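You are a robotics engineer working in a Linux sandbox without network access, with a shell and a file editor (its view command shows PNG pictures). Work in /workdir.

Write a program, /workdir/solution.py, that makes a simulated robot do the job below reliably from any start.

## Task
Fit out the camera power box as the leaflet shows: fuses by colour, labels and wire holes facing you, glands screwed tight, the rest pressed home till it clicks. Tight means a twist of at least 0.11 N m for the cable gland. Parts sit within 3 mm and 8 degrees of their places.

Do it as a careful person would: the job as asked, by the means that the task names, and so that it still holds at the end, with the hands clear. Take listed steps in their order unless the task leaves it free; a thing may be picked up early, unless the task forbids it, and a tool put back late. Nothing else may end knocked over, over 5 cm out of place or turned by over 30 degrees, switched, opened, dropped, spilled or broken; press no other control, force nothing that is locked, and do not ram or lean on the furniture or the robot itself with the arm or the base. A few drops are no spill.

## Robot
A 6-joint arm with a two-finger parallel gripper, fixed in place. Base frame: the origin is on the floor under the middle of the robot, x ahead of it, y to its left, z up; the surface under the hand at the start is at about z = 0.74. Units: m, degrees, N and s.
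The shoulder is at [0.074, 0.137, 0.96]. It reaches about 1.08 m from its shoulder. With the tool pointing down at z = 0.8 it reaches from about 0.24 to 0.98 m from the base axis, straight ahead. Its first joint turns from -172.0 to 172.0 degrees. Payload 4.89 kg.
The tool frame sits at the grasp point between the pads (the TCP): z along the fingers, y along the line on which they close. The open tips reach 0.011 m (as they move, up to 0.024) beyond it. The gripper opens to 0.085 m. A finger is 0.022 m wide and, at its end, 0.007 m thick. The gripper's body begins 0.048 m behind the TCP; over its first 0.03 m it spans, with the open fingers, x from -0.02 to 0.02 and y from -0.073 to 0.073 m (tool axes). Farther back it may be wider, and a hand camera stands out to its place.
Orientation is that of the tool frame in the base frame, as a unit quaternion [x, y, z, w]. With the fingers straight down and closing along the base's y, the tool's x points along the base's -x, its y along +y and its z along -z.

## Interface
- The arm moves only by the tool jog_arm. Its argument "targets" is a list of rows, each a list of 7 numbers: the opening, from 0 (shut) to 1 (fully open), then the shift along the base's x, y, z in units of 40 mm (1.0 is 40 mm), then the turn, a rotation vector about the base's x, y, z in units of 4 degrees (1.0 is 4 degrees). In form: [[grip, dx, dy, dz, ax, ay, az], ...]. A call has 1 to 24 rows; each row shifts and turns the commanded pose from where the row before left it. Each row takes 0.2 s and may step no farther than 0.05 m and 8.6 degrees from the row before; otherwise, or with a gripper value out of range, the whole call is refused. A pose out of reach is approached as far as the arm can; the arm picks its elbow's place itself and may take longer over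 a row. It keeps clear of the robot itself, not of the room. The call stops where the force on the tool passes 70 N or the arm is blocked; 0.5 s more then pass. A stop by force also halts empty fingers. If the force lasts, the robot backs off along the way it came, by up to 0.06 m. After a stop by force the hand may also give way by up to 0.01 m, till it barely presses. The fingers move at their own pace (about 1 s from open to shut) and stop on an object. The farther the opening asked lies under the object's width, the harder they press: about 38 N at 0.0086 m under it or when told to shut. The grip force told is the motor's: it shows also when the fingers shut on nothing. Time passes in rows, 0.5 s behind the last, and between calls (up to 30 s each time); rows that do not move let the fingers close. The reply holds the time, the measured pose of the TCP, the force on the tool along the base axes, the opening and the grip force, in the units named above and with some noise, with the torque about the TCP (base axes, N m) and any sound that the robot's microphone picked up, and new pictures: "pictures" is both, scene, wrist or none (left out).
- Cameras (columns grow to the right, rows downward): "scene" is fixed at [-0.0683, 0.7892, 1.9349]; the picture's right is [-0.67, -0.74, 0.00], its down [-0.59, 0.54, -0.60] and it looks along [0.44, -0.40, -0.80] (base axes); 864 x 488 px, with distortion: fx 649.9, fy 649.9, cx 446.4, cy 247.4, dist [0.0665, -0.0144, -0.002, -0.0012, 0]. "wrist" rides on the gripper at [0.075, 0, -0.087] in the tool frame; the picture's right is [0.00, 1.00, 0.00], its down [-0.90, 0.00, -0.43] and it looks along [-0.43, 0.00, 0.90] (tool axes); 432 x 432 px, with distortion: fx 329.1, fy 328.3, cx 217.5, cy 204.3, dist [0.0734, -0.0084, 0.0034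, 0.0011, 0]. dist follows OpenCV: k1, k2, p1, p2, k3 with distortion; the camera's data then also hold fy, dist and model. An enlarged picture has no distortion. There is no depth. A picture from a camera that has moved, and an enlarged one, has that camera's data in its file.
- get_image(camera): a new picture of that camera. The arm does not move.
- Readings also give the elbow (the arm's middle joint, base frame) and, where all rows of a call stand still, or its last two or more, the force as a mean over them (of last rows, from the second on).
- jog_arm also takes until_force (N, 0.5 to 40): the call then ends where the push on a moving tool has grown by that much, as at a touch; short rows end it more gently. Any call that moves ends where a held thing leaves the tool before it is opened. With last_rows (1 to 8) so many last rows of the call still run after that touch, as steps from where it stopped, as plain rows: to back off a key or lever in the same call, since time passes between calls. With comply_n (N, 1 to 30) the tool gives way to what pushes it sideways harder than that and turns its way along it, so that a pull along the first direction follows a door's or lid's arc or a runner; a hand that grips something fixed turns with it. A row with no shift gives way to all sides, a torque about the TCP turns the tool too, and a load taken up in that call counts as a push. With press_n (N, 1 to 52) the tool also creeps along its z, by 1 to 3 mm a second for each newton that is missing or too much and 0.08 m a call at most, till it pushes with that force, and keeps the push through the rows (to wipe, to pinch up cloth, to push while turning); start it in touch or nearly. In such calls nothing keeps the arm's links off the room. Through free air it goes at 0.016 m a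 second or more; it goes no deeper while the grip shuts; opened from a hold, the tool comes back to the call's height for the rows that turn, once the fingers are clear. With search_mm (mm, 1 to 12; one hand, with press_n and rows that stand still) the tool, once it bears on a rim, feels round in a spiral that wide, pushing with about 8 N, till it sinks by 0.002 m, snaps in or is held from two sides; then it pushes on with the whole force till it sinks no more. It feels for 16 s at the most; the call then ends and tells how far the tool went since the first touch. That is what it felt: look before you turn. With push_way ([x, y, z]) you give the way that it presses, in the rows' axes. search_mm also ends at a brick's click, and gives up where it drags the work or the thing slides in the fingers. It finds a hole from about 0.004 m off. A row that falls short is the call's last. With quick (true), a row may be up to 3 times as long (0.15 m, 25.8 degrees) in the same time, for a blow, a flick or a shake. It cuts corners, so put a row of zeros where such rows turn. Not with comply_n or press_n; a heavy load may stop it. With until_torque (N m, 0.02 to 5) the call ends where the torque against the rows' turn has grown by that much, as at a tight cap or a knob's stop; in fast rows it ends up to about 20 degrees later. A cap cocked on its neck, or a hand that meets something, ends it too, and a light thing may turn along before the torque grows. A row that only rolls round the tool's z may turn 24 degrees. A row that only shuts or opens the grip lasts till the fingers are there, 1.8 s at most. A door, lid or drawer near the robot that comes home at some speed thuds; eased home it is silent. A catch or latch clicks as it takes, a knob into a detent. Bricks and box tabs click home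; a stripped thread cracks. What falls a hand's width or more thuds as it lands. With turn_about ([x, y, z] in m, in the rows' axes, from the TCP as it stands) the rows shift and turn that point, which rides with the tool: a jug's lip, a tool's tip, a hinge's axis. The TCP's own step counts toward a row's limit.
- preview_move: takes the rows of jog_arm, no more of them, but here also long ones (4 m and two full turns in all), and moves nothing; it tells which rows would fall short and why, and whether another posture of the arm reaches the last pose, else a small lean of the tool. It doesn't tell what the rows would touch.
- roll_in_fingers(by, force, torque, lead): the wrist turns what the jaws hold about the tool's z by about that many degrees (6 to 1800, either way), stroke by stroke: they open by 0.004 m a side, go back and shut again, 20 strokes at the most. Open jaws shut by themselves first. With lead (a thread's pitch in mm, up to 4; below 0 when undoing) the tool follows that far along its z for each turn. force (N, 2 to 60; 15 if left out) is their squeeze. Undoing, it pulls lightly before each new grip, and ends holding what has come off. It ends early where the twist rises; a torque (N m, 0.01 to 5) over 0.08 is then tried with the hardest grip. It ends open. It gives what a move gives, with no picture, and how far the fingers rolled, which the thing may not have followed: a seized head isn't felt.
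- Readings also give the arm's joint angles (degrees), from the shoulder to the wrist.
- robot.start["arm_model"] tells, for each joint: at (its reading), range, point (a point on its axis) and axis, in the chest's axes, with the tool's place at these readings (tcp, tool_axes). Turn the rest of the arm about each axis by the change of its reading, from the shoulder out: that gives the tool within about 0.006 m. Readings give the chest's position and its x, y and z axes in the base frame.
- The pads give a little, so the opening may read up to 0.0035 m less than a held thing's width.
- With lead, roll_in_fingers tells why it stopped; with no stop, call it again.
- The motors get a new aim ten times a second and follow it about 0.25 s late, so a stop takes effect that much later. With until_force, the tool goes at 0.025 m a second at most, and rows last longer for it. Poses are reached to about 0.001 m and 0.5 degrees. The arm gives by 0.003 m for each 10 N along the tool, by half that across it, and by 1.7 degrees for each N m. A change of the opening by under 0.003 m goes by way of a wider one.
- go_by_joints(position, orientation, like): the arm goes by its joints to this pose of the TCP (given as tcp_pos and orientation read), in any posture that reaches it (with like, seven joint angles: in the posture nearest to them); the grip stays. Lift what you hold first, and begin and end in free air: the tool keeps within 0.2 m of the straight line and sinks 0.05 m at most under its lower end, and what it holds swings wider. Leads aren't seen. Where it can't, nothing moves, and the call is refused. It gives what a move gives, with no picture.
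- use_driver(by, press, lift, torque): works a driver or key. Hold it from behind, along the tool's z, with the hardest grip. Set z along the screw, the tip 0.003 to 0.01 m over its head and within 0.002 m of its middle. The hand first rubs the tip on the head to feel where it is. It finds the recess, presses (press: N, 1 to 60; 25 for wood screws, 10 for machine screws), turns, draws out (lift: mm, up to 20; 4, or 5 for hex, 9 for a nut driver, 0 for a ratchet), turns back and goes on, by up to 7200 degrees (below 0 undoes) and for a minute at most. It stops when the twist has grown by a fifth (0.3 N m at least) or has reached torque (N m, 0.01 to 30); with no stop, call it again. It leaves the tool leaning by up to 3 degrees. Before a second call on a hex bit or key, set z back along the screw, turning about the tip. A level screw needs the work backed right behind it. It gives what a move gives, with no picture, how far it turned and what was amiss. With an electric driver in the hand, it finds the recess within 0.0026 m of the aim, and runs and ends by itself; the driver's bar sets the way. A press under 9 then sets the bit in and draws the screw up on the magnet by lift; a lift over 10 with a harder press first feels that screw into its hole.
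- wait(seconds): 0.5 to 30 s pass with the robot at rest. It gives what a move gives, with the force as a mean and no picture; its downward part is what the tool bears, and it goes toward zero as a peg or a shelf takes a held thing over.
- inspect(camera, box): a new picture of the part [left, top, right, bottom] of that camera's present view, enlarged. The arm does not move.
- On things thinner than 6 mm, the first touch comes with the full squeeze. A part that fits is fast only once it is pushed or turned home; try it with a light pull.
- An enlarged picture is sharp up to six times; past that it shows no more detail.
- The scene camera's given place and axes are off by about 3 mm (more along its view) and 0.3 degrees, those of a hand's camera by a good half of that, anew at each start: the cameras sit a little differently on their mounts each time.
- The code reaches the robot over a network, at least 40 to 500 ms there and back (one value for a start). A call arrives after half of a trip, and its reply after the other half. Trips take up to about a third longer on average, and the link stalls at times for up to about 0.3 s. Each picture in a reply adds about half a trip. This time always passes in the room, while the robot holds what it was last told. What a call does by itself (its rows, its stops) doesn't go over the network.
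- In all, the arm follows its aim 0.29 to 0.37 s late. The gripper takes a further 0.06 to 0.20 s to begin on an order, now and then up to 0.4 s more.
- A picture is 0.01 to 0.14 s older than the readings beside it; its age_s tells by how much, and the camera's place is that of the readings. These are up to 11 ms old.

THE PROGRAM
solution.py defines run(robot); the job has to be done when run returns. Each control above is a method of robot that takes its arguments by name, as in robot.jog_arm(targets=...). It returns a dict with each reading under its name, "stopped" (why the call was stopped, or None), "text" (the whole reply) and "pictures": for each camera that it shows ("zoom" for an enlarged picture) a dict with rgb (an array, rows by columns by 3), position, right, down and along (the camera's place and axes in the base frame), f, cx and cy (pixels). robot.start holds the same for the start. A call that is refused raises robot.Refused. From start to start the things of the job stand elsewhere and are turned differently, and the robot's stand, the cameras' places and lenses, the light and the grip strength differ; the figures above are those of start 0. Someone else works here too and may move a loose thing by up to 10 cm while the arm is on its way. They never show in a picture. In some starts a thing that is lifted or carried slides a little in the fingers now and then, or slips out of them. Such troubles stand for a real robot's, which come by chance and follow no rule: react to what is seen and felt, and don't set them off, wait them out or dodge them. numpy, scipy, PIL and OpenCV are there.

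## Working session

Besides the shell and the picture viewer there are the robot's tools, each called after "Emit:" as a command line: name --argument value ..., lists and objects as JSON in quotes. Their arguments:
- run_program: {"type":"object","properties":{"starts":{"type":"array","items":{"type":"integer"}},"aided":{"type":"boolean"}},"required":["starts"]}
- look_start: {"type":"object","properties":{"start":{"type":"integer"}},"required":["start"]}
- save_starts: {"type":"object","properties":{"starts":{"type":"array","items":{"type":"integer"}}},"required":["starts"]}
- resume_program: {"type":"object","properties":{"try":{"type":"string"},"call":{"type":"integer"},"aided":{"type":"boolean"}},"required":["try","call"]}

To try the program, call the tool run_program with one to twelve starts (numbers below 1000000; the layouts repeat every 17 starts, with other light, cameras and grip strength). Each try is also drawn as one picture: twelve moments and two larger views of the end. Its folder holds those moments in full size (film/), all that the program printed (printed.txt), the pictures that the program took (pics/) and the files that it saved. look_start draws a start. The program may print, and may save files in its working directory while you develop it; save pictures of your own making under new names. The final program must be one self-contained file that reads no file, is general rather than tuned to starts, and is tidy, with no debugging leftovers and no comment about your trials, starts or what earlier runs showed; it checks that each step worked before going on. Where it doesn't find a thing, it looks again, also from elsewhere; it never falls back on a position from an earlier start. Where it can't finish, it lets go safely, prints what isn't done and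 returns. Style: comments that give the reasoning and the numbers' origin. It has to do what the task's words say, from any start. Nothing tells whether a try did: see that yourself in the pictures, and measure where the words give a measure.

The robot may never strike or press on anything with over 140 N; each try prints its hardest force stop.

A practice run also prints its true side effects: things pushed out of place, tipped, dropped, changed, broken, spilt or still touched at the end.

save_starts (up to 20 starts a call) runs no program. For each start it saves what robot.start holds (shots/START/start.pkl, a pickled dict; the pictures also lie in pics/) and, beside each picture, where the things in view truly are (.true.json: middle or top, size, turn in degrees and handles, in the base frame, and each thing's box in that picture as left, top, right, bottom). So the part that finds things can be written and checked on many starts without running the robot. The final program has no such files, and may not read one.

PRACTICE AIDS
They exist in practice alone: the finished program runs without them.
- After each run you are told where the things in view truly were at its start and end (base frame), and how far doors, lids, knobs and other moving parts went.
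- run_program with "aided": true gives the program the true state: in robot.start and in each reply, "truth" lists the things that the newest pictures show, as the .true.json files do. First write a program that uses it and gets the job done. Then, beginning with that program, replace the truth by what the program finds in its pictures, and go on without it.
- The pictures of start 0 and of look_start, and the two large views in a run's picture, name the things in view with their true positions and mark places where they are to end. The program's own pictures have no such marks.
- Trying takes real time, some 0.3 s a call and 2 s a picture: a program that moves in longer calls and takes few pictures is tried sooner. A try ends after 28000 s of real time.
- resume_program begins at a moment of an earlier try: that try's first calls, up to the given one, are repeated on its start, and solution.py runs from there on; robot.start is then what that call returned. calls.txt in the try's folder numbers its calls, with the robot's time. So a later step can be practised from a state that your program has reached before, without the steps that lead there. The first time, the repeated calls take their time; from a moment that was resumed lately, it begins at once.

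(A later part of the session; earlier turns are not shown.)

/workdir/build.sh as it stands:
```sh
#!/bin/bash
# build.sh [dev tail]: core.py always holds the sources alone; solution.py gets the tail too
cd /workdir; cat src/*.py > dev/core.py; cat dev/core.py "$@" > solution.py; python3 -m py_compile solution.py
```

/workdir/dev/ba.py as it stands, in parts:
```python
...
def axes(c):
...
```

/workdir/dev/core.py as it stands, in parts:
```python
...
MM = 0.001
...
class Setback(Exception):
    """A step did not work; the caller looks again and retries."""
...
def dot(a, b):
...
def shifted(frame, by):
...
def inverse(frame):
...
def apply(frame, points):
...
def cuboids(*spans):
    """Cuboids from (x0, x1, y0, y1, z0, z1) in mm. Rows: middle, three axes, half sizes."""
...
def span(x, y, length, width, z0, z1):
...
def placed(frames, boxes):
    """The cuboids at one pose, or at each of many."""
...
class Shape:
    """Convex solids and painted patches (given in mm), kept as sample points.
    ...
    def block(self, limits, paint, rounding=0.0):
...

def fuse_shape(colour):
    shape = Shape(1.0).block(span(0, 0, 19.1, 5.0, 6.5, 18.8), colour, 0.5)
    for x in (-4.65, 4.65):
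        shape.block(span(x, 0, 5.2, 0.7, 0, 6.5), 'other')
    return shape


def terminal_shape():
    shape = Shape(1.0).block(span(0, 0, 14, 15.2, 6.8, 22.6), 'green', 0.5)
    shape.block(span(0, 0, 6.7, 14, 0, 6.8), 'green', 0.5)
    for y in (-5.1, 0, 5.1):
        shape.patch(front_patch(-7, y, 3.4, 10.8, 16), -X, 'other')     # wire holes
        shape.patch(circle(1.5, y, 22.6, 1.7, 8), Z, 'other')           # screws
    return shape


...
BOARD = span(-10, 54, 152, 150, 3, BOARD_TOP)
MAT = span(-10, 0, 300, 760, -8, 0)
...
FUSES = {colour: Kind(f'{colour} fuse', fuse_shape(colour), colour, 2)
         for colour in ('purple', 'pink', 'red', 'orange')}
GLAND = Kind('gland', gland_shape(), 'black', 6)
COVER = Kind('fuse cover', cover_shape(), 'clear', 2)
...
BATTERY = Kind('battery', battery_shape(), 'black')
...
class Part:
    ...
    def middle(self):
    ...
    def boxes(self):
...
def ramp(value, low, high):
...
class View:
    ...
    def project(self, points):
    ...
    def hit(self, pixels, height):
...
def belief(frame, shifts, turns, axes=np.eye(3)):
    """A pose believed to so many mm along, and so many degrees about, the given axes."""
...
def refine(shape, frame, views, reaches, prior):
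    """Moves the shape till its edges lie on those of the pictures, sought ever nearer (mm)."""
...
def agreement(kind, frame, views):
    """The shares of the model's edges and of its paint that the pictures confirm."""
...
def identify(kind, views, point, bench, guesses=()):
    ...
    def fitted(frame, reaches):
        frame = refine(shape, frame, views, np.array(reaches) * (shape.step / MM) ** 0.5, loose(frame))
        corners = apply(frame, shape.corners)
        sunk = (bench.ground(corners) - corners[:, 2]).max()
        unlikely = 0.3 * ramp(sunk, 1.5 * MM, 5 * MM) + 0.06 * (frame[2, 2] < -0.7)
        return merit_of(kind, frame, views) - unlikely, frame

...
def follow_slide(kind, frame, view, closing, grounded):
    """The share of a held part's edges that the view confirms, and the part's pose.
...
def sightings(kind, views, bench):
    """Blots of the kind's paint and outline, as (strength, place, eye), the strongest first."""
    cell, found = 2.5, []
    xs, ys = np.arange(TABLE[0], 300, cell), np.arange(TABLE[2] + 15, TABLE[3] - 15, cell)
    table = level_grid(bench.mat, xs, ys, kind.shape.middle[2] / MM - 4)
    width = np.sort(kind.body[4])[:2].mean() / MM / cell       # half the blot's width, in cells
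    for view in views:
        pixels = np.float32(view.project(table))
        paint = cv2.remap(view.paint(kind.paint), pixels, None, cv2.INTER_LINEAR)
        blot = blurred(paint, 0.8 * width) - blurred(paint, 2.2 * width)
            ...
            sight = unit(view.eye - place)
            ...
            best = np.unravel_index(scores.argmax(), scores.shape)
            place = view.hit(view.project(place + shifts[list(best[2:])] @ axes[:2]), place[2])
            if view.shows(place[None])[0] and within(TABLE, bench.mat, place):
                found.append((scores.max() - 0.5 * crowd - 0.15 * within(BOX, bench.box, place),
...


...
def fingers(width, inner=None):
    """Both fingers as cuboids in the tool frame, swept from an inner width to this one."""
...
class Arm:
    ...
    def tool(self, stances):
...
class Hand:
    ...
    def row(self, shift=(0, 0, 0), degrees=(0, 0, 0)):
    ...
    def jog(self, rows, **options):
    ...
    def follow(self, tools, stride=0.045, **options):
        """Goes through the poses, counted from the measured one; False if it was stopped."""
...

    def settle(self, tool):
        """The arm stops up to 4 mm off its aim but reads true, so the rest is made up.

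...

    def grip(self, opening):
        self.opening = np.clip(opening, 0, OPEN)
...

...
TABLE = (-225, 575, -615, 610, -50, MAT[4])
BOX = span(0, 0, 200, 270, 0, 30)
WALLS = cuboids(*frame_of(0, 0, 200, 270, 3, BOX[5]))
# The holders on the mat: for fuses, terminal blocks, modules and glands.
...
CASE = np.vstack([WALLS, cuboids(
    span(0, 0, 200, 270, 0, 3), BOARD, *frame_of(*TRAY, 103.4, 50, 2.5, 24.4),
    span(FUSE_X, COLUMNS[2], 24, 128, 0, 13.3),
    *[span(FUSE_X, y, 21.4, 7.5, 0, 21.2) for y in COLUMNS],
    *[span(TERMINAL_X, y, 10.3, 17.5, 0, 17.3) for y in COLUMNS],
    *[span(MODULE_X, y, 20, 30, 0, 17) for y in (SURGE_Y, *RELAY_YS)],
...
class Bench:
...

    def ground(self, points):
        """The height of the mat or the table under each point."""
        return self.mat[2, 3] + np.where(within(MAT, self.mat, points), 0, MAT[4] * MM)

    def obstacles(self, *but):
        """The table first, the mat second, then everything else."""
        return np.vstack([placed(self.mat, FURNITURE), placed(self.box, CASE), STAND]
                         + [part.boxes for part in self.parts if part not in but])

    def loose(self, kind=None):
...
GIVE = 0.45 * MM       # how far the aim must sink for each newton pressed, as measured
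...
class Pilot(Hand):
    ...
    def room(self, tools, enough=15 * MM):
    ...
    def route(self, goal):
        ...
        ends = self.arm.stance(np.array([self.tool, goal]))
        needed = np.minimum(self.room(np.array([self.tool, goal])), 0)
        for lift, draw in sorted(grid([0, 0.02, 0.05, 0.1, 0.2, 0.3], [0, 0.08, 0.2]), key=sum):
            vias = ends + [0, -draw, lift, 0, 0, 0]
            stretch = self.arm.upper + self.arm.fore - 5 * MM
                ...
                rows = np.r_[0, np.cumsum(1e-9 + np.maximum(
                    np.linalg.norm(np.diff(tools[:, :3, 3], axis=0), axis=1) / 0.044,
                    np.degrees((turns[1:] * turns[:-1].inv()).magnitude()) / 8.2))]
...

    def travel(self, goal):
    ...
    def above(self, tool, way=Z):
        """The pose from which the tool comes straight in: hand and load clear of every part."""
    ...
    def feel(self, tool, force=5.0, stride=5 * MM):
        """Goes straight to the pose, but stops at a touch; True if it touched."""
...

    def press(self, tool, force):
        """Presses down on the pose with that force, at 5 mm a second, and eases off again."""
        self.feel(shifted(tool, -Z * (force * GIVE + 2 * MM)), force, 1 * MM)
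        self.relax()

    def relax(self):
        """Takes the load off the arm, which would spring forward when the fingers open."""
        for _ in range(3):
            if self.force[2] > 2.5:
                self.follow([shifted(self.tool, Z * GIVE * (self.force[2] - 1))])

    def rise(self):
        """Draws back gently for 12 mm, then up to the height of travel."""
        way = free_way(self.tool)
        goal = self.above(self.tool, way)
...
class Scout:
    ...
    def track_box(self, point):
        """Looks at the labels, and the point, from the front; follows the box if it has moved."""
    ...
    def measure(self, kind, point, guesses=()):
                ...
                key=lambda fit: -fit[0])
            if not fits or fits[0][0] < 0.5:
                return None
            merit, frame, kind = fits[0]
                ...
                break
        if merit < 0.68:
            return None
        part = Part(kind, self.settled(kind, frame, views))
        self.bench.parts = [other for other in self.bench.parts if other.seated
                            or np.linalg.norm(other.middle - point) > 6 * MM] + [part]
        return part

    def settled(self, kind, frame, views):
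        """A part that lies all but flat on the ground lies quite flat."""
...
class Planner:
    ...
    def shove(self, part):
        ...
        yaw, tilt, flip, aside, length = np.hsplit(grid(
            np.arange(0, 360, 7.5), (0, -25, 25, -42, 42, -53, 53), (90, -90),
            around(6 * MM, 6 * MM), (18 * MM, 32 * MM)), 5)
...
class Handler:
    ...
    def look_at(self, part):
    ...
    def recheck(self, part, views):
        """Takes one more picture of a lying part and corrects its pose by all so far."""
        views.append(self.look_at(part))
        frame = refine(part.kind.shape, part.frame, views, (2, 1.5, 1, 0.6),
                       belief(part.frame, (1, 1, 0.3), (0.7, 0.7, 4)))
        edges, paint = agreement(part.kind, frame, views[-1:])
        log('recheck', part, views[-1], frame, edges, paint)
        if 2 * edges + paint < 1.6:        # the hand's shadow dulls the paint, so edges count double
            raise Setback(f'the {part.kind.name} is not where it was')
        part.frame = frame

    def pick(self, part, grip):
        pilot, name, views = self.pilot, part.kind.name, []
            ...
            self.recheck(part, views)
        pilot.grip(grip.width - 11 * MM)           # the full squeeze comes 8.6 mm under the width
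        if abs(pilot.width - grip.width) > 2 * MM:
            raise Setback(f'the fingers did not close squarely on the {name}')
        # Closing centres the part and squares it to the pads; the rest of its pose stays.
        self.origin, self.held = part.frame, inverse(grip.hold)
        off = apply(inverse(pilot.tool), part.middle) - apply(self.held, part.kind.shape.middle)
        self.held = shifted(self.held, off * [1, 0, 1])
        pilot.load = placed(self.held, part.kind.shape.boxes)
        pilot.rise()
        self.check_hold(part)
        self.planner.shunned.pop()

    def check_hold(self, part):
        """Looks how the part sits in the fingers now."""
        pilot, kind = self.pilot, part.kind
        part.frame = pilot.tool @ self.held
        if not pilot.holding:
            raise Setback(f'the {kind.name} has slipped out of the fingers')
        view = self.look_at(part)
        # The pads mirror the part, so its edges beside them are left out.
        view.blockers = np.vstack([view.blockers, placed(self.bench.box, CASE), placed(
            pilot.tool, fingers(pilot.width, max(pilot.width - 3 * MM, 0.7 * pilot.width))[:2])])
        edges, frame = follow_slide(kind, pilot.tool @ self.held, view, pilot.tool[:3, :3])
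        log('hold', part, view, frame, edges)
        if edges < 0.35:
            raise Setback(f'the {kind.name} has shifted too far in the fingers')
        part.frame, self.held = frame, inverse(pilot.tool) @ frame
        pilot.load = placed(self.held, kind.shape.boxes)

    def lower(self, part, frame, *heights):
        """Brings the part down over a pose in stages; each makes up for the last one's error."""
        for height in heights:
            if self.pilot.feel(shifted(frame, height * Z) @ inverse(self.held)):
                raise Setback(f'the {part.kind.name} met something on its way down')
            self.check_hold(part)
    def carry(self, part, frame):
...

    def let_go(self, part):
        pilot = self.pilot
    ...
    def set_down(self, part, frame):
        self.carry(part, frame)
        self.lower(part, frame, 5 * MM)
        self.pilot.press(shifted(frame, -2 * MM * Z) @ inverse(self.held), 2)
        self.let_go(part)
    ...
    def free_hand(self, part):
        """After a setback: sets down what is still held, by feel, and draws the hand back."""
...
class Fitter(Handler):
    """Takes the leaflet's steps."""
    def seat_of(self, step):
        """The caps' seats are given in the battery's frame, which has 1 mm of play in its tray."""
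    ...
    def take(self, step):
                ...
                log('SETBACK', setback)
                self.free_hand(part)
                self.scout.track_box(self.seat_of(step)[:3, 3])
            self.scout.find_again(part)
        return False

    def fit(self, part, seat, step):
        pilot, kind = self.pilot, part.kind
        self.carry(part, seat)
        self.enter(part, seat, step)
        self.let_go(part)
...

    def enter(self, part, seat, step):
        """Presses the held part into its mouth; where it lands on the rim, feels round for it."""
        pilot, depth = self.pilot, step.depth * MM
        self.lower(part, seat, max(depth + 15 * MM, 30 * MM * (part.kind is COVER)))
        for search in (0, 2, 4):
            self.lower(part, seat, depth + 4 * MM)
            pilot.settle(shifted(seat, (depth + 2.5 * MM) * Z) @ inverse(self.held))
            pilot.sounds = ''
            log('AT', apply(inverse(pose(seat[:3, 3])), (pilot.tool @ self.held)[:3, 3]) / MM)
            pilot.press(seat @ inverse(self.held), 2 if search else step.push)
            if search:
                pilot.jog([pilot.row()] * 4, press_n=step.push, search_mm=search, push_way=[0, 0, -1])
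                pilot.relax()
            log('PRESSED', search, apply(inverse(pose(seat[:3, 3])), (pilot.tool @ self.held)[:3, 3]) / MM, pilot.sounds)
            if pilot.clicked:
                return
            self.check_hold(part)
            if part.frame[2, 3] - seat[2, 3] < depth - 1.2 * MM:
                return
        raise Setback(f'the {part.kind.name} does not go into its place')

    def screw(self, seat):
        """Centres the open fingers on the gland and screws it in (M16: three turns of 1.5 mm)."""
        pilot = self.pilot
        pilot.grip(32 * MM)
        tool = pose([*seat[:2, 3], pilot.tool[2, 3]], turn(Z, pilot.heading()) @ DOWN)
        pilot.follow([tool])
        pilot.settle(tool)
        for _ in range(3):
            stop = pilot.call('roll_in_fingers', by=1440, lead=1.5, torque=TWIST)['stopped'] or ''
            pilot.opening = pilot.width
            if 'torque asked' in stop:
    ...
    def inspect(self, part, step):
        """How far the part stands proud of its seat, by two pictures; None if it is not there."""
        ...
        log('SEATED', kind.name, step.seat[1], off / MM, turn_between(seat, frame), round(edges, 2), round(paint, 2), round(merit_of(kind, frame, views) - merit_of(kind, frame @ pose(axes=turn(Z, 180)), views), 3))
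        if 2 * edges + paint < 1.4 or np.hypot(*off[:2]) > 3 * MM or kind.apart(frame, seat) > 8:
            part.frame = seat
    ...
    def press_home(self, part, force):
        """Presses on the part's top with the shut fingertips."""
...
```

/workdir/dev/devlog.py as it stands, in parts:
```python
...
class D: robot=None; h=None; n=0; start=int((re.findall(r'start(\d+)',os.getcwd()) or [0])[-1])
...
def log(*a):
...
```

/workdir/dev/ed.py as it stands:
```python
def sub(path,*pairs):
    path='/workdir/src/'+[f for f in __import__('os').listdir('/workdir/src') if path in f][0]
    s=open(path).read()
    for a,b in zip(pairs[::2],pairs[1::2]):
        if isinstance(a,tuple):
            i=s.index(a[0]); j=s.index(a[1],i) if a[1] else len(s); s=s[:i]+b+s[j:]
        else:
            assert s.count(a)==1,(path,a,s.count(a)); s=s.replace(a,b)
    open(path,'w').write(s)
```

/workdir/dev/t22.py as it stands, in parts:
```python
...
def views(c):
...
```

```bash
cd /workdir/dev; export OMP_NUM_THREADS=1 OPENBLAS_NUM_THREADS=1; python3 - <<'E'
from ed import sub
sub('60_',"(0, -25, 25, -42, 42, -53, 53)","(0, -24, 24, -40, 40, -46, 46, -51, 51)")
sub('45_',"BOX = span(0, 0, 200, 270, 0, 30)\n","BOX, FLOOR = span(0, 0, 200, 270, 0, 30), span(0, 0, 200, 270, 0, 3)\n",
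"    span(0, 0, 200, 270, 0, 3), BOARD,","    FLOOR, BOARD,",
("    def ground","    def obstacles"),'''    def ground(self, points):
        """The height, at each point, of the table, mat, floor, board or large fitted part."""
        slabs = np.vstack([placed(self.mat, cuboids(MAT)), placed(self.box, cuboids(FLOOR, BOARD))]
                          + [part.boxes[:1] for part in self.parts if part.seated and part.kind.large])
        local = dot(points[..., None, None, :] - slabs[:, :1], slabs[:, 1:3])
        return np.where((abs(local) < slabs[:, 4, :2] - MM).all(-1), slabs[:, 0, 2] + slabs[:, 4, 2],
                        self.mat[2, 3] + MAT[4] * MM).max(-1)

''')
sub('37_',"""        unlikely = 0.3 * ramp(sunk, 1.5 * MM, 5 * MM) + 0.06 * (frame[2, 2] < -0.7)
""","""        known = any(np.linalg.norm(apply(frame, shape.middle) - part.middle) < 4.5 * MM
                    for part in bench.parts)
        unlikely = 0.3 * ramp(sunk, 1.5 * MM, 5 * MM) + 0.5 * known + 0.06 * (frame[2, 2] < -0.7)
""","""            place = view.hit(view.project(place + shifts[list(best[2:])] @ axes[:2]), place[2])
""","""            # The part is where the ray through the blot first comes near the ground.
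            ray = view.hit(view.project(place + shifts[list(best[2:])] @ axes[:2]),
                           place[2] + np.arange(64, -7, -2)[:, None] * MM)
            place = ray[np.argmax(ray[:, 2] - bench.ground(ray) < kind.shape.middle[2])]
""")
sub('55_',"""        self.bench.parts = [other for other in self.bench.parts if other.seated
                            or np.linalg.norm(other.middle - point) > 6 * MM] + [part]
        return part
""","","part = Part(kind, self.settled(kind, frame, views))","self.bench.parts.append(Part(kind, self.settled(kind, frame, views)))",
"""            if not fits or fits[0][0] < 0.5:
                return None""","""            if not fits or fits[0][0] < 0.5:
                return""","""        if merit < 0.68:
            return None
        self""","""        if merit > 0.68:
            self""")
sub('40_',("    def settle","    def grip"),'''    def settle(self, tool, weights=1):
        """The arm stops up to 3 mm off its aim but reads true, so the rest is made up.

        The joints' play is worth 0.5 mm at the tool; full corrections would rattle in it.
        """
        for share in (0.9, 0.7, 0.7, 0.7, 0.7):
            error = tool[:3, 3] - self.tool[:3, 3]
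            if np.linalg.norm(error * weights) < 0.6 * MM:
                break
            self.follow([shifted(self.tool, share * error)])

''')
sub('50_',("    def press(","    def rise"),'''    def press(self, tool, force):
        """Presses down on the pose with that force, at 5 mm a second, and eases off again."""
        self.feel(shifted(tool, -Z * (force * GIVE + 2 * MM)), force, 1 * MM)
        self.relax()

    def relax(self):
        """Takes the load off the arm, which would spring forward when the fingers open."""
        if self.force[2] > 2.5 and self.reply['stopped']:
            self.follow([])                # after a stop the load fades by itself
        for _ in range(3):
            if self.force[2] > 2.5:
                self.follow([shifted(self.tool, Z * GIVE * 0.8 * self.force[2])])

''',"""        needed = np.minimum(self.room(np.array([self.tool, goal])), 0)
""","""        needed = np.minimum(self.room(np.array([self.tool, goal])), 0)
        stride = 0.025 if len(self.load) else 0.044       # a part is carried gently
""","axis=1) / 0.044,","axis=1) / stride,")
sub('70_',"""        if 2 * edges + paint < 1.6:        # the hand's shadow dulls the paint, so edges count double
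""","""        if edges < 0.5 or paint < 0.25:        # the hand's shadow can dull two thirds of the paint
""",("        pilot.grip(grip.width - 11","    def lower"),'''        pilot.grip(grip.width - 11 * MM)           # the full squeeze comes 8.6 mm under the width
        # A finger that meets the tips of a fuse's blades may ride over them to its body.
        short = grip.width - pilot.width
        ridden = BLADE * MM * abs(grip.hold[2, 1]) * (short > 3 * MM)
        if abs(short - ridden) > 2 * MM:
            raise Setback(f'the fingers did not close squarely on the {name}')
        # Closing centres the part and squares it to the pads; the rest of its pose stays.
        self.origin, self.held = part.frame, inverse(shifted(grip.hold, Z * ridden / 2))
        off = apply(inverse(pilot.tool), part.middle) - apply(self.held, part.kind.shape.middle)
        self.held = shifted(self.held, off * [1, 0, 1])
        self.check_hold(part, grounded=True)
        pilot.rise()
        self.planner.shunned.pop()

    def check_hold(self, part, grounded=False):
        """Looks how the part sits in the fingers now; gives how far it has slid."""
        pilot, kind = self.pilot, part.kind
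        part.frame = pilot.tool @ self.held
        if not pilot.holding:
            raise Setback(f'the {kind.name} has slipped out of the fingers')
        view = self.look_at(part)
        part.frame = pilot.tool @ self.held
        # The pads mirror the part, so its edges beside them are left out.
        view.blockers = np.vstack([view.blockers, placed(self.bench.box, CASE), placed(
            pilot.tool, fingers(pilot.width, max(pilot.width - 3 * MM, 0.7 * pilot.width))[:2])])
        edges, frame = follow_slide(kind, part.frame, view, pilot.tool[:3, 1], grounded)
        log('hold', part, view, frame, edges)
        if edges < 0.3:
            raise Setback(f'the {kind.name} has shifted too far in the fingers')
        before, part.frame, self.held = part.middle, frame, inverse(pilot.tool) @ frame
        pilot.load = placed(self.held, kind.shape.boxes)
        return np.linalg.norm(part.middle - before)

''',("    def lower","    def let_go"),'''    def bring(self, part, frame, *heights, slide=np.inf):
        """Carries the part over a pose and lowers it by stages, each making up for the last one's error."""
        pilot = self.pilot
        if pilot.holding:
            pilot.travel(pilot.above(frame @ inverse(self.held)))
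        for height in (*heights, None):
            if self.check_hold(part) > slide:
                raise Setback(f'the {part.kind.name} has slid and needs a new grip')
            if height and pilot.feel(shifted(frame, height * Z) @ inverse(self.held)):
                raise Setback(f'the {part.kind.name} met something on its way down')

''',"""        self.carry(part, frame)
        self.lower(part, frame, 5 * MM)
""","""        self.bring(part, frame, 5 * MM)
""")
sub('20_',("def fuse_shape","def terminal_shape"),'''BLADE = 6.5       # the length of a fuse's blades


def fuse_shape(colour):
    shape = Shape(1.0).block(span(0, 0, 19.1, 5.0, BLADE, 18.8), colour, 0.5)
    for x in (-4.65, 4.65):
        shape.block(span(x, 0, 5.2, 0.7, 0, BLADE), 'other')
    return shape


''')
sub('80_',"""        self.carry(part, seat)
        self.enter""","        self.enter",("    def enter","    def screw"),'''    def enter(self, part, seat, step):
        """Sets the held part into its mouth lightly, feeling round if it lands on the rim, then presses."""
        pilot, kind, depth = self.pilot, part.kind, step.depth * MM

        def entered():
            off = (pilot.tool @ self.held - seat)[:3, 3]
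            log('AT', off / MM, pilot.sounds)
            return pilot.clicked or (off[2] < depth - 0.9 * MM and np.hypot(*off[:2]) < 2.5 * MM)

        for search in (2, 4):
            # After a slide, a small part's depth in the picture is less sure than its mouth is wide.
            self.bring(part, seat, max(depth + 15 * MM, 30 * MM * (kind is COVER)), depth + 4 * MM,
                       slide=np.inf if kind.large else 1.5 * MM)
            tool, pilot.sounds = seat @ inverse(self.held), ''
            pilot.settle(shifted(tool, (depth + 3 * MM) * Z), [1, 1, 0.3])
            log('AT', (pilot.tool - tool)[:3, 3] / MM)
            pilot.press(tool, 3)
            if not entered():
                pilot.jog([pilot.row()] * 4, press_n=min(step.push, 8), search_mm=search, push_way=[0, 0, -1])
            if entered():
                if not pilot.clicked and kind is not GLAND:
                    pilot.press(shifted(pilot.tool, (tool - pilot.tool)[2, 3] * Z), step.push)
                pilot.relax()
                log('PRESSED', search, (pilot.tool - tool)[:3, 3] / MM, pilot.sounds)
                # A fuse that has missed its slot would topple between the sockets.
                if pilot.clicked or kind not in FUSES.values():
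                    return
            pilot.rise()
        raise Setback(f'the {kind.name} does not go into its place')

''',"if 2 * edges + paint < 1.4 or","if edges < 0.55 or paint < 0.3 or",
"""                self.free_hand(part)
                self.scout.track_box(self.seat_of(step)[:3, 3])
""","""                self.free_hand(part)
                with suppress(Setback):
                    self.scout.track_box(self.seat_of(step)[:3, 3])
""")
E
cd ..; ./build.sh dev/devlog.py; cd dev; python3 t17.py
```

```text
5 blocker surge guard 3.3800419623500084
6 relay 0.05 45.99999999999999 [-29.56  12.25   0.  ] 0.2978634834289551
10 blocker terminal block 4.0480354270953
```

View /workdir/v/a.png

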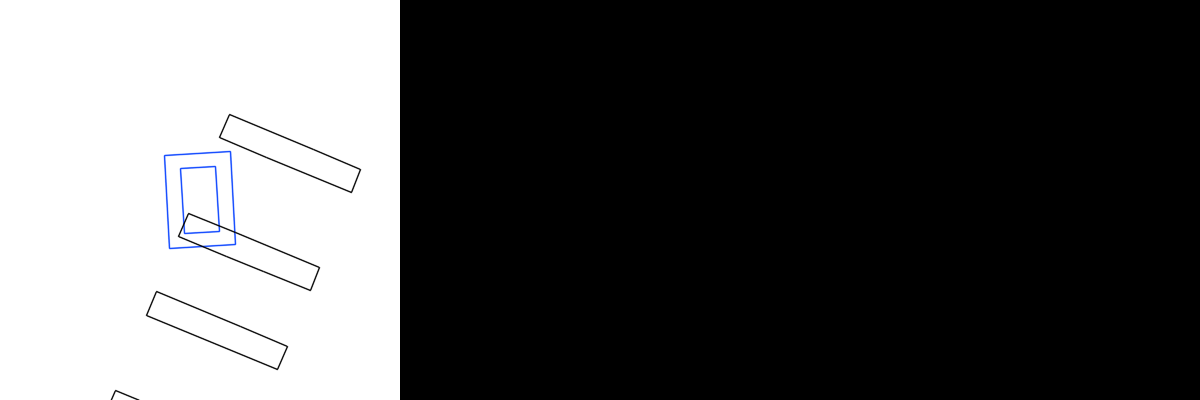

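```bash
cd /workdir/dev; python3 - <<'E'
from ed import sub
sub('70_',("        views.append(self.look_at(part))","        log('recheck'"),'''        views.append(self.look_at(part))
        # If the pictures disagree, the part has been nudged and only the last one counts.
        for reaches, trust in (((2, 1.5, 1, 0.6), 1), ((4, 3, 2, 1.5, 1, 0.6), 4)):
            frame = refine(part.kind.shape, part.frame, views, reaches,
                           belief(part.frame, (trust, trust, 0.3), np.multiply((0.7, 0.7, 4), trust)))
            edges, paint = agreement(part.kind, frame, views[-1:])
            if edges > 0.6:
                break
            del views[:-1]
''')
E
cat > bat.py <<'E'

_fit=Fitter.fit
def fit(self,part,seat,step):
    _fit(self,part,seat,step)
    if part.kind is BATTERY and D.start in (4,7,8):
        self.press_home(part,62); log('BATTEST',self.pilot.sounds,self.inspect(part,step))
Fitter.fit=fit
E
cd ..; ./build.sh dev/devlog.py dev/bat.py; cat > dev/lint.py <<'E'
import ast,builtins,sys
t=ast.parse(open('/workdir/dev/core.py').read()); names=set(dir(builtins)); used=set(); attrs=set(); defs=set()
for n in ast.walk(t):
    if isinstance(n,ast.Name): (names if isinstance(n.ctx,ast.Store) else used).add(n.id)
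    elif isinstance(n,ast.arg): names.add(n.arg)
    elif isinstance(n,(ast.FunctionDef,ast.ClassDef)): names.add(n.name); defs.add(n.name)
    elif isinstance(n,ast.alias): names.add(n.asname or n.name)
    elif isinstance(n,ast.ExceptHandler): names.add(n.name)
    elif isinstance(n,ast.Attribute):
        if isinstance(n.ctx,ast.Store): defs.add(n.attr)
        else: attrs.add((ast.unparse(n.value).split('.')[-1],n.attr))
print('undefined',used-names,{a for o,a in attrs if o in('self','pilot','scout','bench','planner','part','kind','view','arm','shape') and a not in defs})
print('unused',(names|defs)-set(dir(builtins))-used-{a for o,a in attrs})
E
python3 dev/lint.py; df -h /workdir | tail -1; du -sh runs
```

```text
undefined set() set()
unused {'_', 'run'}
/dev/vda        252G  5.2G   76G   7% /
3.5G	runs
```

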